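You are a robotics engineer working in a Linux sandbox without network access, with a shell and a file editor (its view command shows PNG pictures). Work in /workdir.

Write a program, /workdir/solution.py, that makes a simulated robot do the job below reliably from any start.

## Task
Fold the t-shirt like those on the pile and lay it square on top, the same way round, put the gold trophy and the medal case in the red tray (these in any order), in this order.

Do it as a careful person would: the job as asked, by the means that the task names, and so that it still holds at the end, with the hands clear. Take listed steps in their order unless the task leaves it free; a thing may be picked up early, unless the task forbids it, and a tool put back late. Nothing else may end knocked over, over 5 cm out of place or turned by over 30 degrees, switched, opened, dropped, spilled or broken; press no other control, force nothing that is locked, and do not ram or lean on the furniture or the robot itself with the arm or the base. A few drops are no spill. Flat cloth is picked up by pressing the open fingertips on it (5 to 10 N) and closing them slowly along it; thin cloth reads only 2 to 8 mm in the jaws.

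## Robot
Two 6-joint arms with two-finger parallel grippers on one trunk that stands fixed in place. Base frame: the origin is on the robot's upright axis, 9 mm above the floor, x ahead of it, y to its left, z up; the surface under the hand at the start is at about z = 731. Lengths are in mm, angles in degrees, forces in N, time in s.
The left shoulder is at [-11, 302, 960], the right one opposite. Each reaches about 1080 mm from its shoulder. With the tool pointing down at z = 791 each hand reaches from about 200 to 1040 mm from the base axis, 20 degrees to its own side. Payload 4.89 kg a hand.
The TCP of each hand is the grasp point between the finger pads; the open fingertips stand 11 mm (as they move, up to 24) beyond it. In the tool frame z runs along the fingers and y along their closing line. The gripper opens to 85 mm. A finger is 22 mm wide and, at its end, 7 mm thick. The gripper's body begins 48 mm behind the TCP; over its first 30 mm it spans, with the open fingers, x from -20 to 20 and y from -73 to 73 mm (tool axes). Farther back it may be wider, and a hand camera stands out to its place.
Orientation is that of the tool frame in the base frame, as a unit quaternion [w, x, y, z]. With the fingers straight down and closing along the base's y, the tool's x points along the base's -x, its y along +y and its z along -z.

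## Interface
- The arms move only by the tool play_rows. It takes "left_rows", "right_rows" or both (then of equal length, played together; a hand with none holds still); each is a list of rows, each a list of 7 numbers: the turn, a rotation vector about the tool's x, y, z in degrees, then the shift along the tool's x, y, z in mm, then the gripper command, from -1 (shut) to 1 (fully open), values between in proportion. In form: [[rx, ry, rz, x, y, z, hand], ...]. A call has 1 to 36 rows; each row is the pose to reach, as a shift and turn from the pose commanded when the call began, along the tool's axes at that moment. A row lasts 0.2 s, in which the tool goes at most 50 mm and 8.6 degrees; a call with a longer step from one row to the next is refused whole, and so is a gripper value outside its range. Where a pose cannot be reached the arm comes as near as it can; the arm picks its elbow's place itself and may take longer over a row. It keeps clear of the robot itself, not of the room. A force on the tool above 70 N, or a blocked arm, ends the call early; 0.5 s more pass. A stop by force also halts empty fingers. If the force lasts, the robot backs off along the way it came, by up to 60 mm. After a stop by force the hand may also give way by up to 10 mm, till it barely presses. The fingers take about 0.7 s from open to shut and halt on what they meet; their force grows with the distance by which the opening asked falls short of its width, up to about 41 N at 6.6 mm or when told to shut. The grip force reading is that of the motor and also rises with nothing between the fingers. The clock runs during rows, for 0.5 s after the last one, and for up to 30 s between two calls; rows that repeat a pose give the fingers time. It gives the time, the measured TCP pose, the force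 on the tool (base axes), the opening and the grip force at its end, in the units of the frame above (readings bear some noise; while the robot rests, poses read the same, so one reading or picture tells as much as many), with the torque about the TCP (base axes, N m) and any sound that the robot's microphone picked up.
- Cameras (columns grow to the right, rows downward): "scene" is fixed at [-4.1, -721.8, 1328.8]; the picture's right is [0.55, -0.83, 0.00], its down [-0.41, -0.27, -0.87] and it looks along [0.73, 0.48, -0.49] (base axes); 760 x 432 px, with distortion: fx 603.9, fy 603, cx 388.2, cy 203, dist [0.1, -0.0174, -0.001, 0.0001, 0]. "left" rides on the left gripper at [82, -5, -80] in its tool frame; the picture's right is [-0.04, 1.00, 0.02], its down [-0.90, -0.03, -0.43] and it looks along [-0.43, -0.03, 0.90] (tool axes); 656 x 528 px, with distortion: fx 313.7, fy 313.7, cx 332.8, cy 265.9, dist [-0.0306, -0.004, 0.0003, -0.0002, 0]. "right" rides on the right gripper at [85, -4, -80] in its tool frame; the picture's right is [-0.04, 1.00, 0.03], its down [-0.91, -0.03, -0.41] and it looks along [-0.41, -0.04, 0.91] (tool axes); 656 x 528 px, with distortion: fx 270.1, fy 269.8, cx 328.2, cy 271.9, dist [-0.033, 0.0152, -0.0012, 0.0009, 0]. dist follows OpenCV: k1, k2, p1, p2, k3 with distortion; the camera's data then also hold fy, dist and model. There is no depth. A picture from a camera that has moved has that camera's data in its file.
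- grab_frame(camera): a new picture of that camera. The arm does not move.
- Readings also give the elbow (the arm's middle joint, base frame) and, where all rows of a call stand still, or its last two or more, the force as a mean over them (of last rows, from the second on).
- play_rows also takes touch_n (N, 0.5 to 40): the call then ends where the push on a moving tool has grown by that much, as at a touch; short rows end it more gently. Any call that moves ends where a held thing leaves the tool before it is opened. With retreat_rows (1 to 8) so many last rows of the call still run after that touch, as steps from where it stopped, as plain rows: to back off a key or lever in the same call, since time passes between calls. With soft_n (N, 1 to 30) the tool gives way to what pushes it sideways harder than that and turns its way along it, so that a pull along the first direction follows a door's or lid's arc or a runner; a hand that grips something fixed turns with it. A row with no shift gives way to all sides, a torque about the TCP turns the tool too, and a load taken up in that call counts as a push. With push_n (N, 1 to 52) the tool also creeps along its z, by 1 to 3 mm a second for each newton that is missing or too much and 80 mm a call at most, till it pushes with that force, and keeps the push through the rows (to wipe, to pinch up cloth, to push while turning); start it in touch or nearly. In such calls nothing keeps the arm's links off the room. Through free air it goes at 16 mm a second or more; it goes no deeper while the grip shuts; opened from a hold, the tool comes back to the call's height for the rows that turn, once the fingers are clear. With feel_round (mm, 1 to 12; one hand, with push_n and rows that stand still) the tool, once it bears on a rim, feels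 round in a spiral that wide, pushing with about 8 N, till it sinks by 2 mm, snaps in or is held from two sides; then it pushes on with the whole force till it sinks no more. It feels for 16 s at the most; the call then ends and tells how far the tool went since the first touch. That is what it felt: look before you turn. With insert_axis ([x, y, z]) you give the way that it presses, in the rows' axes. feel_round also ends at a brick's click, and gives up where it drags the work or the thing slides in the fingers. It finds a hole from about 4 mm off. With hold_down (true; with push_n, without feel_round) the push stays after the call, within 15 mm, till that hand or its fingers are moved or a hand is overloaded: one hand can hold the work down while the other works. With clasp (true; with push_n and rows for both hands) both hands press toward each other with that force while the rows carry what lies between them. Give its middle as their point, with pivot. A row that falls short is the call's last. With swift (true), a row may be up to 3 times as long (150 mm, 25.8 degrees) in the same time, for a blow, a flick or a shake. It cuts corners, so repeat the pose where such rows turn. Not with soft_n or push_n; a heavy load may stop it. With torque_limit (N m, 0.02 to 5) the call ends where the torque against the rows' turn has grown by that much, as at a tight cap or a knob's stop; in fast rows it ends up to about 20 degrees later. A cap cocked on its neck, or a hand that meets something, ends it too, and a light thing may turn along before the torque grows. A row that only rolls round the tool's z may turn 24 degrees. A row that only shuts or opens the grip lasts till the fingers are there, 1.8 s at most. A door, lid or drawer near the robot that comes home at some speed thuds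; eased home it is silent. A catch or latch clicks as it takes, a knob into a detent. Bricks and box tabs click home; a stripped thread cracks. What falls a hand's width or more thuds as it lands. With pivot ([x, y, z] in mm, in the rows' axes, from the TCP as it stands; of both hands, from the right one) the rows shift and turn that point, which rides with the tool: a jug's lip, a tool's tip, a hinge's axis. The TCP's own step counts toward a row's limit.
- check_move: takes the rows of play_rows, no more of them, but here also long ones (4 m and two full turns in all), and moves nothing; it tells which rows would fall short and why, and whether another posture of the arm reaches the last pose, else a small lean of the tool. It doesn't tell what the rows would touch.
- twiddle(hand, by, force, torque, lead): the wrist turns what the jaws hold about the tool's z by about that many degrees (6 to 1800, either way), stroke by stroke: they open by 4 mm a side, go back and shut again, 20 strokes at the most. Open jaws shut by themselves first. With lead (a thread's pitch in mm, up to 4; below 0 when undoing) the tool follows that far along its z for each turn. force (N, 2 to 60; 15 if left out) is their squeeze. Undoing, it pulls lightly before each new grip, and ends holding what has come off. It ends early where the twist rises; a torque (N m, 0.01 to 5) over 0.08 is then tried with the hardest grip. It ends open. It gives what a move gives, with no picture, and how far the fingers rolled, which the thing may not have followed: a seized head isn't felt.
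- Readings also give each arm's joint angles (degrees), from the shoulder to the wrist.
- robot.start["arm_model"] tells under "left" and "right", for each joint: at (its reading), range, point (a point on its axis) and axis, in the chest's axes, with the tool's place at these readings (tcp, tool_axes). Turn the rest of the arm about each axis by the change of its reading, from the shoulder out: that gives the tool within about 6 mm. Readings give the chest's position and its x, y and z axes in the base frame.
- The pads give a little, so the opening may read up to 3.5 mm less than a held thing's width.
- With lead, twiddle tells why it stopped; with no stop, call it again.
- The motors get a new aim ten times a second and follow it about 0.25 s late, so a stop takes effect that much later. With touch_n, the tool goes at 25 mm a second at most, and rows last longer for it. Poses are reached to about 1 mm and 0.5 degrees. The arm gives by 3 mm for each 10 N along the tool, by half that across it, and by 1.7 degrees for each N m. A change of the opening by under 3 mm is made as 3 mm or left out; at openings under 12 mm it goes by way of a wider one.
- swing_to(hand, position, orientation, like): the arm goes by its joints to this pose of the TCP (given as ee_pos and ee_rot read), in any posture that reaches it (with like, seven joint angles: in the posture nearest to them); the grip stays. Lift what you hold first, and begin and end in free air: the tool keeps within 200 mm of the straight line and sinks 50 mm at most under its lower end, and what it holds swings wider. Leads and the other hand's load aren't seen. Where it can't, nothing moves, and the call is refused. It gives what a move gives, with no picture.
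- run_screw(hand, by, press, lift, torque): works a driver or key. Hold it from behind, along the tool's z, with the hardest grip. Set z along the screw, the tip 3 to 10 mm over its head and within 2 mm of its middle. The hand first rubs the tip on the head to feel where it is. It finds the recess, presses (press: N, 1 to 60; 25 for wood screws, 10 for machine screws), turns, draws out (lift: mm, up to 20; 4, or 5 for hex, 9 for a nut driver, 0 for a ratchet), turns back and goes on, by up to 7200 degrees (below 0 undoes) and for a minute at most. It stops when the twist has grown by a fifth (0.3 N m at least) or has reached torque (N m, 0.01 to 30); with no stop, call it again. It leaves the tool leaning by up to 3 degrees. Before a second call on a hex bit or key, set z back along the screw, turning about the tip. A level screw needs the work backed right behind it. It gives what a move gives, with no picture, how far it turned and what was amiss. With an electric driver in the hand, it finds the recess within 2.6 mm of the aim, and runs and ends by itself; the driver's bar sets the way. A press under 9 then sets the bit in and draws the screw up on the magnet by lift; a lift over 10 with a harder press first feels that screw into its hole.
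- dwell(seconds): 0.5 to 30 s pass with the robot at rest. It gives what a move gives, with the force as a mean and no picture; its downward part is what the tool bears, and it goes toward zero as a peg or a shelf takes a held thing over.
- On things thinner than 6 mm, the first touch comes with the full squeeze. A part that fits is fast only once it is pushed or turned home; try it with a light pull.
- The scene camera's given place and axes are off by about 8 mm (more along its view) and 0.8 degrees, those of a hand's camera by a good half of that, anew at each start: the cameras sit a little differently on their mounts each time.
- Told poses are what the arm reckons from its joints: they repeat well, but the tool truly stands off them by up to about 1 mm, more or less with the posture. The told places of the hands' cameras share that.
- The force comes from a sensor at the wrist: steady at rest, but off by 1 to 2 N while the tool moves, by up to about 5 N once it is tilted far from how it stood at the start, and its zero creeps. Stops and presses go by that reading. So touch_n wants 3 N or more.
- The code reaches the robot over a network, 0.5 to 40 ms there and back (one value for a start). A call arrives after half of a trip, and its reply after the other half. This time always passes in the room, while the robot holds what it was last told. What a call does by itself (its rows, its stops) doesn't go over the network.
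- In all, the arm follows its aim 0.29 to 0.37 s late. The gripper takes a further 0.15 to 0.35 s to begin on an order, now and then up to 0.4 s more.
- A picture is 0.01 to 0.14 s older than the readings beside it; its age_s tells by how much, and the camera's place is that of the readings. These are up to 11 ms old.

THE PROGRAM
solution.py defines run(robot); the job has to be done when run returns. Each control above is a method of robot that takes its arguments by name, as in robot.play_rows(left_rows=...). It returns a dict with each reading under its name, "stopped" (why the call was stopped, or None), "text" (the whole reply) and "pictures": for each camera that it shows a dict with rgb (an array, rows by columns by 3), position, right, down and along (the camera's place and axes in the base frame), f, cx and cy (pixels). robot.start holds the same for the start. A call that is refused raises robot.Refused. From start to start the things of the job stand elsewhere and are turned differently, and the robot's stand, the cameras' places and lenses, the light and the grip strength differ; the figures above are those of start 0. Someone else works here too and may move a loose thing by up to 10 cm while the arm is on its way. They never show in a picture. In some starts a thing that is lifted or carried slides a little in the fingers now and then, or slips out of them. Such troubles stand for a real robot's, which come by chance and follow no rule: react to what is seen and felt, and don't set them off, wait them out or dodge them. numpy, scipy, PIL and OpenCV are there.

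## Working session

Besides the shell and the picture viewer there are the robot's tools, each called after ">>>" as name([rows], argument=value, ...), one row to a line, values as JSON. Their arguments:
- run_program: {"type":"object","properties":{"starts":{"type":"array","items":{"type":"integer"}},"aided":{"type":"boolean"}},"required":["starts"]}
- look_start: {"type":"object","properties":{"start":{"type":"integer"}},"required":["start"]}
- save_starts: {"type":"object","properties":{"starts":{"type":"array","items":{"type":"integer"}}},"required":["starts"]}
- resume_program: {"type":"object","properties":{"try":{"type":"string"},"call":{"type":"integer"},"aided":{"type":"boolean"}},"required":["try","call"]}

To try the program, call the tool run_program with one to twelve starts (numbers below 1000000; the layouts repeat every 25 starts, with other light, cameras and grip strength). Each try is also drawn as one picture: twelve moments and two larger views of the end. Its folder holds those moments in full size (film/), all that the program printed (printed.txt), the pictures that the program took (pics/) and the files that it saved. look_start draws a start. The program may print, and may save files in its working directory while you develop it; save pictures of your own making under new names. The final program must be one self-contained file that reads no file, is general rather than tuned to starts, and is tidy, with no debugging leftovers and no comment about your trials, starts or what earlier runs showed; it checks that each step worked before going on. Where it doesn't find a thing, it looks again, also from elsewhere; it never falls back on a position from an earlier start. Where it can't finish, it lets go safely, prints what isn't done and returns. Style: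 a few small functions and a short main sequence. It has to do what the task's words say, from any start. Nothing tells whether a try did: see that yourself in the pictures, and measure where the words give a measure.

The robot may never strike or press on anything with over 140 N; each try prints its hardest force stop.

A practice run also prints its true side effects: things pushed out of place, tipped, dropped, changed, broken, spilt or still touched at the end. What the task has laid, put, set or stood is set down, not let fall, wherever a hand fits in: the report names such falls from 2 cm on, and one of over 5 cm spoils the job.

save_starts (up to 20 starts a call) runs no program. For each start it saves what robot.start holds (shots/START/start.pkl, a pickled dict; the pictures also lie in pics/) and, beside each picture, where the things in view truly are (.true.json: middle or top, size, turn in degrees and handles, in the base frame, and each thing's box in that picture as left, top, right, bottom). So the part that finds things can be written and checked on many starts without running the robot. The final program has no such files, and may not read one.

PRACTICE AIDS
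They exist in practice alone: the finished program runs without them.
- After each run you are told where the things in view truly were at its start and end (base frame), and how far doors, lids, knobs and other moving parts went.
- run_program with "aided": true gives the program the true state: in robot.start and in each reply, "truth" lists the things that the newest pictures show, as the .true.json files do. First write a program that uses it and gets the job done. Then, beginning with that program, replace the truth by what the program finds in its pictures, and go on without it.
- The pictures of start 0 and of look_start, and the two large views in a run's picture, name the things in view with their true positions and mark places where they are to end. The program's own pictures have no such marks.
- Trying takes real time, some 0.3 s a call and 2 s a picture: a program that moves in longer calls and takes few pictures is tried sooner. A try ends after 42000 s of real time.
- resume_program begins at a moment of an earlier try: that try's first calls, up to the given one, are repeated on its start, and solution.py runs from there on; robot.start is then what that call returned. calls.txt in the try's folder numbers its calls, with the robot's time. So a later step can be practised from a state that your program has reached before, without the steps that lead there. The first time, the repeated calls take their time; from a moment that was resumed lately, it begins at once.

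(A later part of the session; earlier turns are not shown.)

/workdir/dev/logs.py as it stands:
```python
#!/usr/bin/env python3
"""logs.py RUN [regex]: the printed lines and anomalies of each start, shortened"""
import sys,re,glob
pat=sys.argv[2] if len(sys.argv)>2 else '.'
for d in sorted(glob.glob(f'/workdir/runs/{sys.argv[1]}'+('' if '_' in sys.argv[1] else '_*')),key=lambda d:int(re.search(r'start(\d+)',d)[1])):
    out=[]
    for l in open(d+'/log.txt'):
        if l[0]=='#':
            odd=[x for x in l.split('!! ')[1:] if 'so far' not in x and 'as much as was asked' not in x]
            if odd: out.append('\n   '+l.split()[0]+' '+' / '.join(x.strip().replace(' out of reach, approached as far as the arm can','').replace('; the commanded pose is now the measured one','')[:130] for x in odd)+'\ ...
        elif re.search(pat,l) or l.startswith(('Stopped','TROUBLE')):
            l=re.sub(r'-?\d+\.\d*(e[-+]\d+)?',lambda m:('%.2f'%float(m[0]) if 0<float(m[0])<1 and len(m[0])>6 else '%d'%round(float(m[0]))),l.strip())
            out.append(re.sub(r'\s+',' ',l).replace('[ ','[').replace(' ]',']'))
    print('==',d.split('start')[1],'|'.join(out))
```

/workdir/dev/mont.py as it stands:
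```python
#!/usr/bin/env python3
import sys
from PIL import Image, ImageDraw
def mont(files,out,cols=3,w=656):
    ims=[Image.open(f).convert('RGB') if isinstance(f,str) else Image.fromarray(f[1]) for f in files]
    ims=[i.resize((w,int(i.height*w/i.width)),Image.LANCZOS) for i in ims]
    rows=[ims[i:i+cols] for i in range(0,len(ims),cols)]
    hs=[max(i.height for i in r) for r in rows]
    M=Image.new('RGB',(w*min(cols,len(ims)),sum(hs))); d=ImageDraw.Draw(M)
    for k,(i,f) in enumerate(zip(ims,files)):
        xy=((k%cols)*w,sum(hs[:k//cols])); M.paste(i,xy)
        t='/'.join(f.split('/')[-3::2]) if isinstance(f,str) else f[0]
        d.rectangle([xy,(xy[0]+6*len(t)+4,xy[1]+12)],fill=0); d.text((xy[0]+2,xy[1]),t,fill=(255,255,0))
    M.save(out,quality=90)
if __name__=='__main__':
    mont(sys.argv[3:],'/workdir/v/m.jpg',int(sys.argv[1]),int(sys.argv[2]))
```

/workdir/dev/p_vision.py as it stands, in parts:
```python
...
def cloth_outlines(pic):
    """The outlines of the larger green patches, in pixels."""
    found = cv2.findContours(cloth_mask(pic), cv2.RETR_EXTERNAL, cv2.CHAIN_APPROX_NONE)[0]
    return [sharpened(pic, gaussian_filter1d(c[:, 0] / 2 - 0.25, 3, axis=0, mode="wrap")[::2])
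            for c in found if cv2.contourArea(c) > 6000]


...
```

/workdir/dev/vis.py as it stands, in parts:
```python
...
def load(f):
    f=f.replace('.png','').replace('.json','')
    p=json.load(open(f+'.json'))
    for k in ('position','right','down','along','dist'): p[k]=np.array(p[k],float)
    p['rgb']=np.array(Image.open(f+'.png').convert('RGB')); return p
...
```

>>> run_program(starts=[26,27,28,31,34,38,42,43,45,46,69,73])

```text
start 26: the program ran to its end; ended at 240 s after 122 calls; force stops 0; side effects: none; picture: runs/018_start26/film.png
truly, at the start (base frame, mm): green t-shirt middle [578.0, 179.0, 758.0], its own corners (two of the hem, then the upper outer ends) [[354.0, 19.0, 755.0], [350.0, 353.0, 755.0], [724.0, 363.0, 754.0], [704.0, -55.0, 755.0]], the middle of its top edge [720.0, 142.0, 768.0], 93% lying open; gold trophy middle [750.0, -151.0, 786.0], turned -171.0 degrees; prize tray top [701.0, -342.0, 757.0], turned 89.0 degrees; medal case middle [661.0, -183.0, 763.0], turned 96.0 degrees; cream folding board middle [574.0, 193.0, 750.0], turned -88.0 degrees; red tray middle [701.0, -342.0, 764.0], turned 89.0 degrees; folded green t-shirt middle [461.0, -276.0, 784.0], turned -87.0 degrees; folded green t-shirt middle [471.0, -273.0, 763.0], turned -89.0 degrees; small prize board middle [690.0, -270.0, 750.0], turned -90.0 degrees; white shirt board middle [466.0, -271.0, 750.0], turned -88.0 degrees; orange duster middle [867.0, -342.0, 771.0], its own corners [[880.0, -323.0, 754.0], [945.0, -396.0, 757.0], [914.0, -304.0, 794.0], [764.0, -241.0, 777.0]], 32% lying open
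truly, at the end (base frame, mm): green t-shirt middle [453.0, -275.0, 808.0], its own corners (two of the hem, then the upper outer ends) [[558.0, -231.0, 809.0], [563.0, -306.0, 808.0], [449.0, -326.0, 804.0], [432.0, -266.0, 799.0]], the middle of its top edge [562.0, -255.0, 801.0], 27% lying open; gold trophy middle [700.0, -372.0, 790.0], turned -180.0 degrees; prize tray top [701.0, -342.0, 757.0], turned 89.0 degrees; medal case middle [703.0, -309.0, 767.0], turned 88.0 degrees; folded green t-shirt middle [461.0, -276.0, 784.0], turned -87.0 degrees; folded green t-shirt middle [471.0, -273.0, 763.0], turned -89.0 degrees; white shirt board middle [466.0, -271.0, 750.0], turned -88.0 degrees; red tray middle [701.0, -342.0, 764.0], turned 89.0 degrees; cream folding board middle [574.0, 193.0, 750.0], turned -88.0 degrees; small prize board middle [690.0, -270.0, 750.0], turned -90.0 degrees; orange duster middle [867.0, -343.0, 769.0], its own corners [[880.0, -323.0, 754.0], [945.0, -396.0, 756.0], [914.0, -303.0, 789.0], [765.0, -242.0, 774.0]], 32% lying open

start 27: the program ran to its end; ended at 235 s after 116 calls; force stops 0; side effects: none; picture: runs/018_start27/film.png
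truly, at the start (base frame, mm): green t-shirt middle [699.0, 233.0, 757.0], its own corners (two of the hem, then the upper outer ends) [[485.0, 57.0, 755.0], [460.0, 390.0, 755.0], [836.0, 429.0, 754.0], [839.0, 3.0, 755.0]], the middle of its top edge [817.0, 203.0, 764.0], 93% lying open; gold trophy middle [899.0, -107.0, 789.0], turned 41.0 degrees; prize tray top [837.0, -278.0, 757.0], turned 94.0 degrees; medal case middle [806.0, -119.0, 763.0], turned 165.0 degrees; folded green t-shirt middle [618.0, -202.0, 784.0], turned -81.0 degrees; cream folding board middle [695.0, 243.0, 750.0], turned -85.0 degrees; folded green t-shirt middle [629.0, -195.0, 763.0], turned -84.0 degrees; white shirt board middle [623.0, -196.0, 750.0], turned -82.0 degrees; red tray middle [837.0, -278.0, 763.0], turned 94.0 degrees; small prize board middle [848.0, -207.0, 750.0], turned -87.0 degrees; orange duster middle [1020.0, -277.0, 771.0], its own corners [[1034.0, -259.0, 754.0], [1100.0, -329.0, 757.0], [1066.0, -244.0, 807.0], [921.0, -175.0, 793.0]], 31% lying open; blue dish middle [1049.0, -281.0, 762.0], turned -84.0 degrees
truly, at the end (base frame, mm): green t-shirt middle [607.0, -198.0, 808.0], its own corners (two of the hem, then the upper outer ends) [[708.0, -146.0, 808.0], [726.0, -224.0, 801.0], [607.0, -265.0, 803.0], [578.0, -198.0, 799.0]], the middle of its top edge [705.0, -179.0, 803.0], 26% lying open; gold trophy middle [838.0, -308.0, 793.0], turned 5.0 degrees; prize tray top [837.0, -279.0, 757.0], turned 94.0 degrees; medal case middle [835.0, -248.0, 767.0], turned -175.0 degrees; folded green t-shirt middle [618.0, -202.0, 784.0], turned -81.0 degrees; folded green t-shirt middle [629.0, -195.0, 763.0], turned -84.0 degrees; white shirt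 board middle [623.0, -196.0, 750.0], turned -82.0 degrees; cream folding board middle [695.0, 243.0, 750.0], turned -85.0 degrees; red tray middle [837.0, -279.0, 763.0], turned 94.0 degrees

start 28: the program ran to its end; ended at 217 s after 110 calls; force stops 0; side effects: none; picture: runs/018_start28/film.png
truly, at the start (base frame, mm): green t-shirt middle [526.0, 79.0, 743.0], its own corners (two of the hem, then the upper outer ends) [[287.0, -69.0, 741.0], [307.0, 263.0, 741.0], [604.0, 168.0, 763.0], [630.0, -171.0, 741.0]], the middle of its top edge [728.0, 75.0, 741.0], 98% lying open; gold trophy middle [660.0, -323.0, 772.0], turned 177.0 degrees; prize tray top [641.0, -453.0, 743.0], turned 89.0 degrees; medal case middle [732.0, -263.0, 748.0], turned -33.0 degrees; red tray middle [641.0, -453.0, 751.0], turned 89.0 degrees; small prize board middle [643.0, -393.0, 736.0], turned -91.0 degrees; folded green t-shirt middle [415.0, -353.0, 771.0], turned -90.0 degrees; folded green t-shirt middle [425.0, -350.0, 750.0], turned -93.0 degrees; cream folding board middle [521.0, 85.0, 736.0], turned -93.0 degrees; white shirt board middle [420.0, -349.0, 736.0], turned -91.0 degrees; orange duster middle [797.0, -472.0, 758.0], its own corners [[814.0, -455.0, 740.0], [871.0, -534.0, 743.0], [849.0, -437.0, 784.0], [705.0, -369.0, 750.0]], 31% lying open; blue dish middle [826.0, -479.0, 748.0], turned -90.0 degrees
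truly, at the end (base frame, mm): green t-shirt middle [406.0, -349.0, 795.0], its own corners (two of the hem, then the upper outer ends) [[513.0, -312.0, 799.0], [514.0, -376.0, 794.0], [402.0, -376.0, 788.0], [393.0, -355.0, 786.0]], the middle of its top edge [514.0, -345.0, 789.0], 27% lying open; gold trophy middle [641.0, -485.0, 776.0], turned -179.0 degrees; prize tray top [641.0, -453.0, 743.0], turned 89.0 degrees; medal case middle [642.0, -416.0, 754.0], turned 180.0 degrees; folded green t-shirt middle [415.0, -353.0, 771.0], turned -90.0 degrees; folded green t-shirt middle [425.0, -350.0, 750.0], turned -93.0 degrees; white shirt board middle [420.0, -349.0, 736.0], turned -91.0 degrees; red tray middle [641.0, -453.0, 751.0], turned 89.0 degrees; small prize board middle [643.0, -393.0, 736.0], turned -91.0 degrees; orange duster middle [798.0, -472.0, 757.0], its own corners [[814.0, -455.0, 740.0], [871.0, -533.0, 743.0], [849.0, -436.0, 781.0], [705.0, -370.0, 750.0]], 31% lying open; blue dish middle [826.0, -479.0, 748.0], turned -90.0 degrees; cream folding board middle [521.0, 85.0, 736.0], turned -93.0 degrees

start 31: the program ran to its end; ended at 235 s after 120 calls; force stops 0; side effects: none; picture: runs/018_start31/film.png
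truly, at the start (base frame, mm): green t-shirt middle [633.0, 126.0, 751.0], its own corners (two of the hem, then the upper outer ends) [[416.0, -57.0, 749.0], [394.0, 276.0, 749.0], [740.0, 369.0, 749.0], [774.0, -102.0, 750.0]], the middle of its top edge [818.0, 159.0, 749.0], 100% lying open; gold trophy middle [703.0, -302.0, 783.0], turned -63.0 degrees; prize tray top [705.0, -440.0, 752.0], turned 91.0 degrees; medal case middle [759.0, -248.0, 758.0], turned -38.0 degrees; cream folding board middle [614.0, 117.0, 745.0], turned -88.0 degrees; red tray middle [705.0, -440.0, 759.0], turned 91.0 degrees; folded green t-shirt middle [480.0, -332.0, 779.0], turned -88.0 degrees; folded green t-shirt middle [490.0, -328.0, 758.0], turned -91.0 degrees; small prize board middle [710.0, -361.0, 745.0], turned -91.0 degrees; white shirt board middle [485.0, -327.0, 745.0], turned -90.0 degrees; orange duster middle [881.0, -401.0, 766.0], its own corners [[894.0, -385.0, 748.0], [952.0, -464.0, 752.0], [938.0, -378.0, 802.0], [796.0, -287.0, 790.0]], 30% lying open; blue dish middle [907.0, -410.0, 757.0], turned -91.0 degrees
truly, at the end (base frame, mm): green t-shirt middle [473.0, -327.0, 802.0], its own corners (two of the hem, then the upper outer ends) [[578.0, -286.0, 800.0], [569.0, -371.0, 803.0], [463.0, -340.0, 794.0], [456.0, -306.0, 794.0]], the middle of its top edge [582.0, -333.0, 794.0], 27% lying open; gold trophy middle [704.0, -474.0, 787.0], turned 0.0 degrees; prize tray top [705.0, -440.0, 752.0], turned 91.0 degrees; medal case middle [704.0, -405.0, 762.0], turned -178.0 degrees; folded green t-shirt middle [480.0, -332.0, 779.0], turned -88.0 degrees; folded green t-shirt middle [490.0, -328.0, 758.0], turned -91.0 degrees; white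 shirt board middle [485.0, -327.0, 745.0], turned -90.0 degrees; red tray middle [705.0, -440.0, 759.0], turned 91.0 degrees; small prize board middle [710.0, -361.0, 745.0], turned -91.0 degrees; cream folding board middle [614.0, 117.0, 745.0], turned -88.0 degrees; orange duster middle [881.0, -401.0, 764.0], its own corners [[894.0, -385.0, 748.0], [951.0, -464.0, 752.0], [937.0, -376.0, 798.0], [803.0, -286.0, 788.0]], 30% lying open

start 34: the program ran to its end; ended at 230 s after 114 calls; force stops 0; side effects: none; picture: runs/018_start34/film.png
truly, at the start (base frame, mm): green t-shirt middle [468.0, 138.0, 747.0], its own corners (two of the hem, then the upper outer ends) [[231.0, -23.0, 745.0], [384.0, 181.0, 764.0], [581.0, 392.0, 746.0], [577.0, -112.0, 746.0]], the middle of its top edge [667.0, 139.0, 746.0], 98% lying open; gold trophy middle [570.0, -239.0, 777.0], turned 79.0 degrees; prize tray top [560.0, -394.0, 748.0], turned 90.0 degrees; medal case middle [638.0, -167.0, 754.0], turned 165.0 degrees; red tray middle [560.0, -394.0, 755.0], turned 90.0 degrees; orange duster middle [725.0, -370.0, 762.0], its own corners [[743.0, -354.0, 745.0], [793.0, -438.0, 748.0], [779.0, -347.0, 799.0], [638.0, -256.0, 775.0]], 31% lying open; small prize board middle [561.0, -310.0, 741.0], turned -92.0 degrees; cream folding board middle [458.0, 141.0, 741.0], turned -90.0 degrees; blue dish middle [754.0, -379.0, 752.0], turned -97.0 degrees; folded green t-shirt middle [340.0, -296.0, 775.0], turned -84.0 degrees; folded green t-shirt middle [352.0, -287.0, 754.0], turned -87.0 degrees; white shirt board middle [345.0, -290.0, 741.0], turned -86.0 degrees
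truly, at the end (base frame, mm): green t-shirt middle [332.0, -295.0, 799.0], its own corners (two of the hem, then the upper outer ends) [[446.0, -254.0, 801.0], [450.0, -325.0, 799.0], [322.0, -342.0, 793.0], [315.0, -275.0, 791.0]], the middle of its top edge [436.0, -294.0, 794.0], 27% lying open; gold trophy middle [561.0, -428.0, 782.0], turned 1.0 degrees; prize tray top [561.0, -394.0, 748.0], turned 90.0 degrees; medal case middle [561.0, -359.0, 758.0], turned -178.0 degrees; red tray middle [560.0, -394.0, 755.0], turned 90.0 degrees; small prize board middle [561.0, -310.0, 741.0], turned -92.0 degrees; folded green t-shirt middle [340.0, -296.0, 775.0], turned -84.0 degrees; orange duster middle [725.0, -370.0, 762.0], its own corners [[743.0, -354.0, 745.0], [793.0, -438.0, 748.0], [779.0, -347.0, 799.0], [638.0, -256.0, 775.0]], 31% lying open; folded green t-shirt middle [352.0, -287.0, 754.0], turned -87.0 degrees; white shirt board middle [345.0, -290.0, 741.0], turned -86.0 degrees; blue dish middle [754.0, -379.0, 752.0], turned -97.0 degrees; cream folding board middle [458.0, 141.0, 741.0], turned -90.0 degrees

start 38: the program ran to its end; ended at 84 s after 45 calls; force stops 0; side effects: none; picture: runs/018_start38/film.png
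truly, at the start (base frame, mm): green t-shirt middle [694.0, 35.0, 746.0], its own corners (two of the hem, then the upper outer ends) [[456.0, -109.0, 743.0], [490.0, 222.0, 743.0], [848.0, 265.0, 745.0], [770.0, -219.0, 760.0]], the middle of its top edge [753.0, 45.0, 756.0], 88% lying open; gold trophy middle [751.0, -261.0, 774.0], turned 85.0 degrees; prize tray top [752.0, -485.0, 746.0], turned 80.0 degrees; medal case middle [830.0, -310.0, 751.0], turned 161.0 degrees; folded green t-shirt middle [546.0, -377.0, 772.0], turned -97.0 degrees; folded green t-shirt middle [556.0, -376.0, 751.0], turned -100.0 degrees; white shirt board middle [552.0, -373.0, 738.0], turned -98.0 degrees; cream folding board middle [697.0, 33.0, 738.0], turned -96.0 degrees; small prize board middle [765.0, -416.0, 739.0], turned -100.0 degrees; red tray middle [752.0, -485.0, 753.0], turned 80.0 degrees
truly, at the end (base frame, mm): green t-shirt middle [759.0, 15.0, 744.0], its own corners (two of the hem, then the upper outer ends) [[515.0, -131.0, 743.0], [544.0, 201.0, 744.0], [897.0, 251.0, 743.0], [853.0, -241.0, 743.0]], the middle of its top edge [955.0, -6.0, 737.0], 100% lying open; gold trophy middle [751.0, -261.0, 774.0], turned 85.0 degrees; prize tray top [752.0, -485.0, 746.0], turned 80.0 degrees; medal case middle [830.0, -310.0, 751.0], turned 161.0 degrees; folded green t-shirt middle [546.0, -377.0, 772.0], turned -97.0 degrees; folded green t-shirt middle [556.0, -376.0, 751.0], turned -100.0 degrees; white shirt board middle [552.0, -373.0, 738.0], turned -98.0 degrees; red tray middle [752.0, -485.0, 753.0], turned 80.0 degrees; small prize board middle [765.0, -416.0, 739.0], turned -100.0 degrees

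start 42: the program ran to its end; ended at 224 s after 108 calls; force stops 0; side effects: none; picture: runs/018_start42/film.png
truly, at the start (base frame, mm): green t-shirt middle [603.0, 22.0, 746.0], its own corners (two of the hem, then the upper outer ends) [[352.0, -114.0, 745.0], [402.0, 214.0, 745.0], [759.0, 243.0, 745.0], [630.0, -50.0, 759.0]], the middle of its top edge [803.0, -19.0, 745.0], 96% lying open; gold trophy middle [632.0, -373.0, 780.0], turned -6.0 degrees; prize tray top [613.0, -494.0, 747.0], turned 79.0 degrees; medal case middle [686.0, -317.0, 753.0], turned 23.0 degrees; cream folding board middle [601.0, 17.0, 740.0], turned -98.0 degrees; folded green t-shirt middle [414.0, -407.0, 774.0], turned -106.0 degrees; folded green t-shirt middle [423.0, -412.0, 753.0], turned -109.0 degrees; white shirt board middle [420.0, -404.0, 740.0], turned -107.0 degrees; red tray middle [613.0, -494.0, 754.0], turned 79.0 degrees; small prize board middle [626.0, -430.0, 740.0], turned -101.0 degrees
truly, at the end (base frame, mm): green t-shirt middle [406.0, -407.0, 798.0], its own corners (two of the hem, then the upper outer ends) [[523.0, -397.0, 798.0], [499.0, -469.0, 800.0], [413.0, -400.0, 789.0], [392.0, -375.0, 789.0]], the middle of its top edge [511.0, -431.0, 792.0], 28% lying open; gold trophy middle [606.0, -525.0, 784.0], turned -12.0 degrees; prize tray top [613.0, -494.0, 747.0], turned 79.0 degrees; medal case middle [619.0, -462.0, 757.0], turned -11.0 degrees; folded green t-shirt middle [414.0, -407.0, 774.0], turned -106.0 degrees; folded green t-shirt middle [423.0, -412.0, 753.0], turned -109.0 degrees; white shirt board middle [420.0, -404.0, 740.0], turned -107.0 degrees; small prize board middle [626.0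, -430.0, 740.0], turned -101.0 degrees; red tray middle [613.0, -494.0, 754.0], turned 79.0 degrees; orange duster middle [804.0, -546.0, 763.0], its own corners [[819.0, -530.0, 744.0], [868.0, -617.0, 748.0], [862.0, -520.0, 793.0], [724.0, -427.0, 767.0]], 31% lying open; blue dish middle [829.0, -557.0, 753.0], turned -98.0 degrees

start 43: the program ran to its end; ended at 216 s after 108 calls; force stops 0; side effects: none; picture: runs/018_start43/film.png
truly, at the start (base frame, mm): green t-shirt middle [545.0, 126.0, 757.0], its own corners (two of the hem, then the upper outer ends) [[319.0, -51.0, 756.0], [442.0, 159.0, 760.0], [636.0, 388.0, 756.0], [672.0, -115.0, 756.0]], the middle of its top edge [741.0, 143.0, 756.0], 97% lying open; gold trophy middle [663.0, -291.0, 786.0], turned 27.0 degrees; prize tray top [662.0, -408.0, 757.0], turned 90.0 degrees; medal case middle [623.0, -238.0, 764.0], turned 95.0 degrees; cream folding board middle [533.0, 128.0, 751.0], turned -86.0 degrees; red tray middle [662.0, -408.0, 764.0], turned 90.0 degrees; small prize board middle [649.0, -344.0, 750.0], turned -87.0 degrees; folded green t-shirt middle [429.0, -331.0, 785.0], turned -90.0 degrees; folded green t-shirt middle [439.0, -329.0, 764.0], turned -93.0 degrees; white shirt board middle [434.0, -326.0, 751.0], turned -91.0 degrees; orange duster middle [819.0, -416.0, 773.0], its own corners [[832.0, -402.0, 755.0], [896.0, -474.0, 758.0], [868.0, -380.0, 807.0], [722.0, -312.0, 774.0]], 31% lying open; blue dish middle [848.0, -422.0, 763.0], turned -89.0 degrees
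truly, at the end (base frame, mm): green t-shirt middle [422.0, -328.0, 809.0], its own corners (two of the hem, then the upper outer ends) [[532.0, -296.0, 814.0], [533.0, -371.0, 808.0], [404.0, -339.0, 800.0], [379.0, -271.0, 805.0]], the middle of its top edge [525.0, -333.0, 808.0], 27% lying open; gold trophy middle [663.0, -440.0, 789.0], turned 0.0 degrees; prize tray top [663.0, -408.0, 757.0], turned 90.0 degrees; medal case middle [662.0, -376.0, 768.0], turned 0.0 degrees; folded green t-shirt middle [429.0, -331.0, 785.0], turned -90.0 degrees; folded green t-shirt middle [439.0, -329.0, 764.0], turned -93.0 degrees; white shirt board middle [434.0, -326.0, 751.0], turned -91.0 degrees; red tray middle [663.0, -408.0, 764.0], turned 90.0 degrees; small prize board middle [649.0, -344.0, 750.0], turned -87.0 degrees; cream folding board middle [533.0, 128.0, 751.0], turned -86.0 degrees; orange duster middle [819.0, -416.0, 773.0], its own corners [[832.0, -402.0, 755.0], [896.0, -474.0, 758.0], [868.0, -380.0, 807.0], [722.0, -312.0, 774.0]], 31% lying open; blue dish middle [848.0, -422.0, 763.0], turned -89.0 degrees

start 45: the program ran to its end; ended at 218 s after 108 calls; force stops 0; side effects: none; picture: runs/018_start45/film.png
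truly, at the start (base frame, mm): green t-shirt middle [596.0, -27.0, 742.0], its own corners (two of the hem, then the upper outer ends) [[512.0, -90.0, 758.0], [391.0, 174.0, 741.0], [748.0, 200.0, 741.0], [657.0, -297.0, 741.0]], the middle of its top edge [789.0, -65.0, 741.0], 97% lying open; gold trophy middle [590.0, -462.0, 770.0], turned 114.0 degrees; prize tray top [556.0, -569.0, 742.0], turned 69.0 degrees; medal case middle [611.0, -389.0, 749.0], turned -15.0 degrees; red tray middle [556.0, -569.0, 749.0], turned 69.0 degrees; small prize board middle [577.0, -501.0, 736.0], turned -107.0 degrees; folded green t-shirt middle [378.0, -421.0, 770.0], turned -109.0 degrees; cream folding board middle [584.0, -27.0, 736.0], turned -100.0 degrees; folded green t-shirt middle [387.0, -426.0, 749.0], turned -112.0 degrees; white shirt board middle [384.0, -418.0, 736.0], turned -110.0 degrees; orange duster middle [718.0, -641.0, 758.0], its own corners [[735.0, -633.0, 740.0], [778.0, -717.0, 743.0], [773.0, -617.0, 788.0], [650.0, -521.0, 756.0]], 32% lying open; blue dish middle [745.0, -656.0, 747.0], turned -103.0 degrees
truly, at the end (base frame, mm): green t-shirt middle [370.0, -415.0, 793.0], its own corners (two of the hem, then the upper outer ends) [[487.0, -415.0, 794.0], [461.0, -489.0, 789.0], [345.0, -436.0, 785.0], [355.0, -346.0, 788.0]], the middle of its top edge [471.0, -450.0, 788.0], 27% lying open; gold trophy middle [545.0, -600.0, 774.0], turned 159.0 degrees; prize tray top [556.0, -569.0, 742.0], turned 69.0 degrees; medal case middle [568.0, -538.0, 753.0], turned -20.0 degrees; folded green t-shirt middle [378.0, -421.0, 770.0], turned -109.0 degrees; folded green t-shirt middle [387.0, -426.0, 749.0], turned -112.0 degrees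; small prize board middle [577.0, -501.0, 736.0], turned -107.0 degrees; white shirt board middle [384.0, -418.0, 736.0], turned -110.0 degrees; red tray middle [556.0, -569.0, 749.0], turned 69.0 degrees; orange duster middle [718.0, -641.0, 758.0], its own corners [[735.0, -633.0, 740.0], [778.0, -717.0, 743.0], [773.0, -617.0, 788.0], [650.0, -521.0, 756.0]], 32% lying open; blue dish middle [745.0, -656.0, 747.0], turned -103.0 degrees

start 46: the program ran to its end; ended at 225 s after 110 calls; force stops 0; side effects: none; picture: runs/018_start46/film.png
truly, at the start (base frame, mm): green t-shirt middle [643.0, 90.0, 753.0], its own corners (two of the hem, then the upper outer ends) [[492.0, 60.0, 763.0], [432.0, 282.0, 753.0], [786.0, 325.0, 752.0], [724.0, -176.0, 753.0]], the middle of its top edge [842.0, 64.0, 752.0], 100% lying open; gold trophy middle [709.0, -322.0, 784.0], turned 110.0 degrees; prize tray top [690.0, -443.0, 753.0], turned 85.0 degrees; medal case middle [685.0, -261.0, 760.0], turned -6.0 degrees; folded green t-shirt middle [470.0, -320.0, 781.0], turned -89.0 degrees; folded green t-shirt middle [482.0, -312.0, 760.0], turned -92.0 degrees; white shirt board middle [475.0, -315.0, 747.0], turned -90.0 degrees; red tray middle [690.0, -443.0, 760.0], turned 85.0 degrees; cream folding board middle [635.0, 89.0, 747.0], turned -97.0 degrees; small prize board middle [696.0, -374.0, 747.0], turned -95.0 degrees
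truly, at the end (base frame, mm): green t-shirt middle [464.0, -312.0, 805.0], its own corners (two of the hem, then the upper outer ends) [[577.0, -278.0, 808.0], [577.0, -349.0, 810.0], [463.0, -293.0, 797.0], [462.0, -241.0, 800.0]], the middle of its top edge [567.0, -318.0, 801.0], 27% lying open; gold trophy middle [686.0, -475.0, 788.0], turned 176.0 degrees; prize tray top [690.0, -443.0, 753.0], turned 85.0 degrees; medal case middle [693.0, -412.0, 764.0], turned -4.0 degrees; folded green t-shirt middle [470.0, -320.0, 781.0], turned -89.0 degrees; folded green t-shirt middle [482.0, -312.0, 760.0], turned -92.0 degrees; white shirt board middle [475.0, -315.0, 747.0], turned -90.0 degrees; red tray middle [690.0, -443.0, 760.0], turned 85.0 degrees; small prize board middle [696.0, -374.0, 747.0], turned -95.0 degrees; orange duster middle [849.0, -470.0, 768.0], its own corners [[868.0, -454.0, 751.0], [919.0, -537.0, 754.0], [902.0, -439.0, 795.0], [758.0, -360.0, 788.0]], 31% lying open; cream folding board middle [635.0, 89.0, 747.0], turned -97.0 degrees

start 69: the program ran to its end; ended at 216 s after 105 calls; force stops 0; side effects: none; picture: runs/018_start69/film.png
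truly, at the start (base frame, mm): green t-shirt middle [644.0, 47.0, 746.0], its own corners (two of the hem, then the upper outer ends) [[382.0, -66.0, 746.0], [453.0, 259.0, 746.0], [810.0, 269.0, 747.0], [702.0, -224.0, 747.0]], the middle of its top edge [842.0, 3.0, 746.0], 100% lying open; gold trophy middle [657.0, -321.0, 776.0], turned -114.0 degrees; prize tray top [631.0, -519.0, 748.0], turned -108.0 degrees; medal case middle [732.0, -390.0, 754.0], turned 84.0 degrees; folded green t-shirt middle [425.0, -370.0, 775.0], turned -102.0 degrees; cream folding board middle [638.0, 48.0, 741.0], turned -102.0 degrees; folded green t-shirt middle [435.0, -370.0, 754.0], turned -105.0 degrees; white shirt board middle [431.0, -367.0, 741.0], turned -104.0 degrees; red tray middle [631.0, -519.0, 755.0], turned -108.0 degrees; small prize board middle [661.0, -454.0, 741.0], turned -111.0 degrees
truly, at the end (base frame, mm): green t-shirt middle [419.0, -367.0, 800.0], its own corners (two of the hem, then the upper outer ends) [[537.0, -362.0, 801.0], [521.0, -422.0, 800.0], [404.0, -389.0, 800.0], [392.0, -311.0, 793.0]], the middle of its top edge [521.0, -383.0, 798.0], 26% lying open; gold trophy middle [622.0, -551.0, 780.0], turned 162.0 degrees; prize tray top [631.0, -519.0, 748.0], turned -108.0 degrees; medal case middle [642.0, -485.0, 758.0], turned -18.0 degrees; folded green t-shirt middle [425.0, -370.0, 775.0], turned -102.0 degrees; folded green t-shirt middle [435.0, -370.0, 754.0], turned -105.0 degrees; white shirt board middle [431.0, -367.0, 741.0], turned -104.0 degrees; red tray middle [631.0, -519.0, 755.0], turned -108.0 degrees; small prize board middle [661.0, -454.0, 741.0], turned -111.0 degrees; orange duster middle [800.0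, -556.0, 759.0], its own corners [[815.0, -545.0, 745.0], [855.0, -646.0, 745.0], [850.0, -536.0, 792.0], [722.0, -436.0, 749.0]], 35% lying open

start 73: the program ran to its end; ended at 225 s after 112 calls; force stops 0; side effects: none; picture: runs/018_start73/film.png
truly, at the start (base frame, mm): green t-shirt middle [654.0, 151.0, 758.0], its own corners (two of the hem, then the upper outer ends) [[563.0, 120.0, 770.0], [399.0, 280.0, 756.0], [732.0, 412.0, 757.0], [796.0, -89.0, 757.0]], the middle of its top edge [852.0, 173.0, 756.0], 97% lying open; gold trophy middle [731.0, -239.0, 791.0], turned -139.0 degrees; prize tray top [761.0, -362.0, 758.0], turned 97.0 degrees; medal case middle [769.0, -170.0, 765.0], turned -9.0 degrees; folded green t-shirt middle [525.0, -329.0, 785.0], turned -90.0 degrees; folded green t-shirt middle [535.0, -329.0, 764.0], turned -93.0 degrees; white shirt board middle [531.0, -325.0, 751.0], turned -91.0 degrees; cream folding board middle [644.0, 146.0, 751.0], turned -83.0 degrees; small prize board middle [752.0, -288.0, 751.0], turned -83.0 degrees; red tray middle [761.0, -362.0, 765.0], turned 97.0 degrees
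truly, at the end (base frame, mm): green t-shirt middle [517.0, -328.0, 808.0], its own corners (two of the hem, then the upper outer ends) [[629.0, -287.0, 812.0], [631.0, -357.0, 806.0], [496.0, -371.0, 804.0], [467.0, -307.0, 800.0]], the middle of its top edge [620.0, -325.0, 803.0], 26% lying open; gold trophy middle [767.0, -397.0, 794.0], turned -171.0 degrees; prize tray top [761.0, -362.0, 758.0], turned 97.0 degrees; medal case middle [758.0, -328.0, 769.0], turned 8.0 degrees; folded green t-shirt middle [525.0, -329.0, 785.0], turned -90.0 degrees; folded green t-shirt middle [535.0, -329.0, 764.0], turned -93.0 degrees; white shirt board middle [531.0, -325.0, 751.0], turned -91.0 degrees; red tray middle [761.0, -362.0, 765.0], turned 97.0 degrees; small prize board middle [752.0, -288.0, 751.0], turned -83.0 degrees; cream folding board middle [644.0, 146.0, 751.0], turned -83.0 degrees
```

```bash
cd /workdir/dev && python3 logs.py 018 'pack|^end' ; python3 logs.py 018_start38; cut -c1-130 ../runs/018_start38/log.txt | tail -32; python3 stages.py 4 420 end 018
```

```text
== 26 pack [453 189 754] -1 [221 189]|pack [475 106 754] -1 [220 190]|end [-109 -106] [124 97]
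== 27 pack [575 232 754] -2 [215 187]|pack [594 151 754] -1 [216 189]|end [-106 -93] [110 100]
== 28 pack [395 86 740] -7 [228 184]|pack [430 84 740] -6 [226 185]|end [-106 -91] [118 100]
== 31 pack [500 119 748] 7 [218 188]|pack [527 99 748] 7 [220 191]|end [-106 -93] [121 107]
== 34 
   #36 right hand: row 18 (row 18: the arm would meet the other arm; short by 8.0 mm and 0.0 degrees)
   |
   #37 left hand: row 1 (row 1: the arm would meet the other arm; short by 29.0 mm and 0.0 degrees)
   |pack [326 149 744] 3 [222 186]|pack [434 107 744] 3 [220 190]|end [-106 -97] [116 95]
== 38 
   #40 left hand: row 9 (row 9: the arm would meet the other arm; short by 40.0 mm and 3.0 degrees) / right hand: row 9 (row 9: the arm would meet the other arm; short by 29.0 mm and 0.0 degrees)
   |
   #41 left hand: row 1 (row 1: the arm would meet the other arm; short by 42.0 mm and 1.0 degrees)
   |
   #42 right hand: row 1 (row 1: the arm would meet the other arm; short by 37.0 mm and 0.0 degrees)
   |
   #43 left hand: row 1 (row 1: the arm would meet the other arm; short by 43.0 mm and 1.0 degrees)
   |
   #44 right hand: row 1 (row 1: the arm would meet the other arm; short by 37.0 mm and 0.0 degrees)
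   |Stopped, as the hands can't get at the t-shirt. Not done: fold the t-shirt onto the pile; put the gold trophy in the tray; put the medal case in the tray.
== 42 pack [480 27 743] -9 [226 192]|pack [502 21 743] -8 [225 195]|end [-106 -104] [120 95]
== 43 pack [415 119 754] 5 [218 188]|pack [439 103 754] 8 [213 191]|end [-106 -97] [117 103]
== 45 pack [465 -4 740] -13 [219 189]|pack [487 -8 740] -10 [219 190]|end [-109 -101] [113 95]
== 46 pack [519 101 750] -6 [219 185]|pack [544 93 750] -4 [218 186]|end [-106 -89] [118 105]
== 69 pack [513 68 744] -16 [219 190]|pack [536 59 744] -14 [221 190]|end [-106 -96] [117 98]
== 73 pack [532 127 755] 6 [210 181]|pack [554 99 755] 9 [212 182]|end [-106 -92] [115 94]
== 38 pile [546 -375 773] -7 [220 180]|spread [700 34 742] -6 0.70 [222 -51] 94|spread [756 16 742] -5 0.89 [223 52] 14|spread [757 16 742] -5 0.65 [-227 156] 75|spread [756 16 742] -5 0.64 [-227 162] 78|
   #40 left hand: row 9 (row 9: the arm would meet the other arm; short by 40.0 mm and 3.0 degrees) / right hand: row 9 (row 9: the arm would meet the other arm; short by 29.0 mm and 0.0 degrees)
   |
   #41 left hand: row 1 (row 1: the arm would meet the other arm; short by 42.0 mm and 1.0 degrees)
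   |
   #42 right hand: row 1 (row 1: the arm would meet the other arm; short by 37.0 mm and 0.0 degrees)
   |
   #43 left hand: row 1 (row 1: the arm would meet the other arm; short by 43.0 mm and 1.0 degrees)
   |
   #44 right hand: row 1 (row 1: the arm would meet the other arm; short by 37.0 mm and 0.0 degrees)
   |Stopped, as the hands can't get at the t-shirt. Not done: fold the t-shirt onto the pile; put the gold trophy in the tray; put the medal case in the tray.
#20 grab_frame right
#21 t=32.8/92 l[ 520.7  399.9 1029. ] F0.7 o85.0 r[ 569.2 -377.7 1035.9] F-0.6 o85.0
#22 grab_frame right
pile [ 546.1 -375.3  772.8] -6.894056921144349 [219.7 179.6]
#23 t=35.9/94 l[ 665.5   39.5 1167.8] F0.6 o85.0 r[ 519.8 -400.4 1029.1] F-0.5 o85.0
#24 grab_frame left
spread [699.6  33.5 741.8] -5.7890866944812105 0.7003484320557491 [222.4 -50.6] 93.66481393672227
#25 t=40.1/98 l[704.2   6.3 791.2] F-0.5 o2.1 r[ 519.6 -419.2 1029.1] F-0.4 o85.0
#26 t=41.5/102 l[703.9   7.4 772.4] F0.5 o2.1
#27 t=44.6/145 l[927.6 -40.3 804.5] F-1.5 o2.1
#28 t=48.5/148 l[ 699.7   35.5 1169. ] F-0.5 o85.0 r[ 519.6 -400.2 1029.3] F-0.2 o85.0
#29 grab_frame left
spread [755.7  16.2 741.8] -4.728978669755963 0.8885017421602788 [222.8  52.2] 13.936195475294804
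#30 t=52.6/152 l[873.9  65.6 792.2] F0.1 o3.8 r[ 520.5 -399.6 1029.2] F0.0 o85.0
#31 t=54.1/158 l[873.2  64.4 772.7] F0.0 o3.8
#32 t=56.1/178 l[992.4  50.6 802.3] F-0.8 o3.5
#33 t=59.8/181 l[ 751.3   19.  1168.9] F-0.3 o85.0 r[ 519.8 -400.  1029.1] F-0.3 o85.0
#34 grab_frame left
spread [756.9  15.5 741.8] -4.717801664921017 0.6515679442508711 [-227.  156.] 74.78722752730225
#35 t=64.0/185 l[722.2 160.9 790.9] F0.1 o2.4 r[ 519.8 -400.1 1029.1] F-0.3 o85.0
#36 t=65.4/193 l[720.3 162.4 772.5] F-0.1 o2.4
#37 t=68.1/225 l[524.4 192.3 806.7] F-1.1 o2.4
#38 t=71.7/227 l[ 754.9   18.3 1167.6] F-0.6 o85.0 r[ 520.  -400.1 1029.4] F0.1 o85.0
#39 grab_frame left
spread [755.7  15.8 741.8] -4.734655758507618 0.6445993031358885 [-227.  162.] 78.14467404587306
#40 t=74.5/231 l[ 831.7 -170.2  918.3] F-0.6 o42.0 r[ 579.2 -156.2  901.1] F-0.4 o42.3 !! left hand out of reach, approached as fa
#41 t=76.0/232 l[ 831.8 -170.4  916.3] F0.0 o70.7 !! left hand out of reach, approached as far as the arm can: row 1 (row 1: the a
#42 t=77.5/233 r[ 579.1 -156.5  901.3] F-0.2 o71.0 !! right hand out of reach, approached as far as the arm can: row 1 (row 1: the
#43 t=78.3/234 l[ 831.8 -170.4  916.3] F-0.1 o70.7 !! left hand out of reach, approached as far as the arm can: row 1 (row 1: the 
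#44 t=79.2/234 r[ 579.1 -156.5  901.3] F-0.3 o71.0 !! right hand out of reach, approached as far as the arm can: row 1 (row 1: the
Stopped, as the hands can't get at the t-shirt. Not done: fold the t-shirt onto the pile; put the gold trophy in the tray; put the
#45 t=83.6/237 l[ 520.1  399.4 1029.6] F-0.4 o84.7 r[ 519.8 -399.7 1029. ] F-0.6 o85.0
11
```

View /workdir/v/m.jpg

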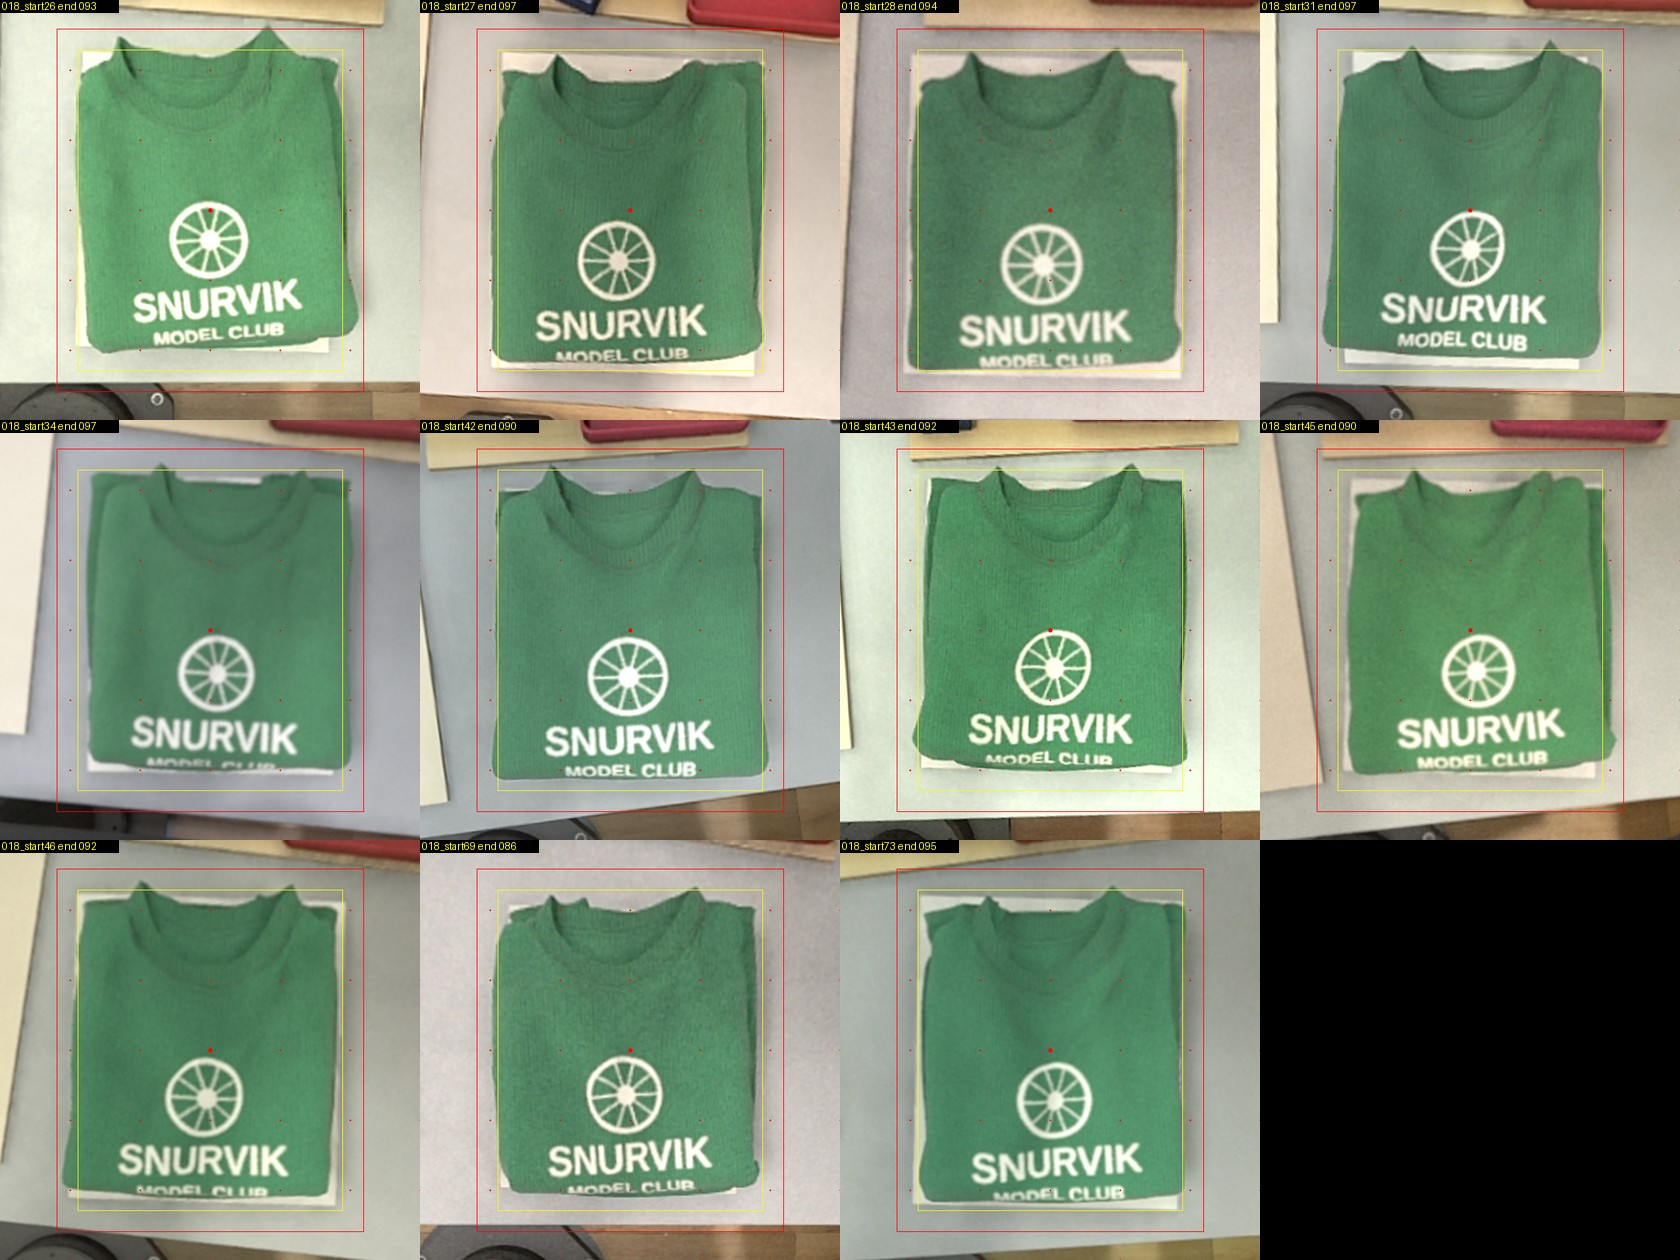

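```bash
cd /workdir/dev && python3 - <<'E'
from vis import *
exec(''.join(open(f'/workdir/dev/p_{n}.py').read() for n in ('head','motion','vision','shape','look','find')))
out=[]
F=sorted(glob.glob('/workdir/runs/018_start38/pics/*left.png'))[-4:]
for f in F:
    p=load(f); im=p['rgb'].copy()
    for o in cloth_outlines(p): cv2.polylines(im,[o.round().astype(np.int32)],True,(255,0,0),1)
    out.append((f[-12:],im))
mont(out,'/workdir/v/m.jpg',2,700)
E
```

```text
(no output)
```

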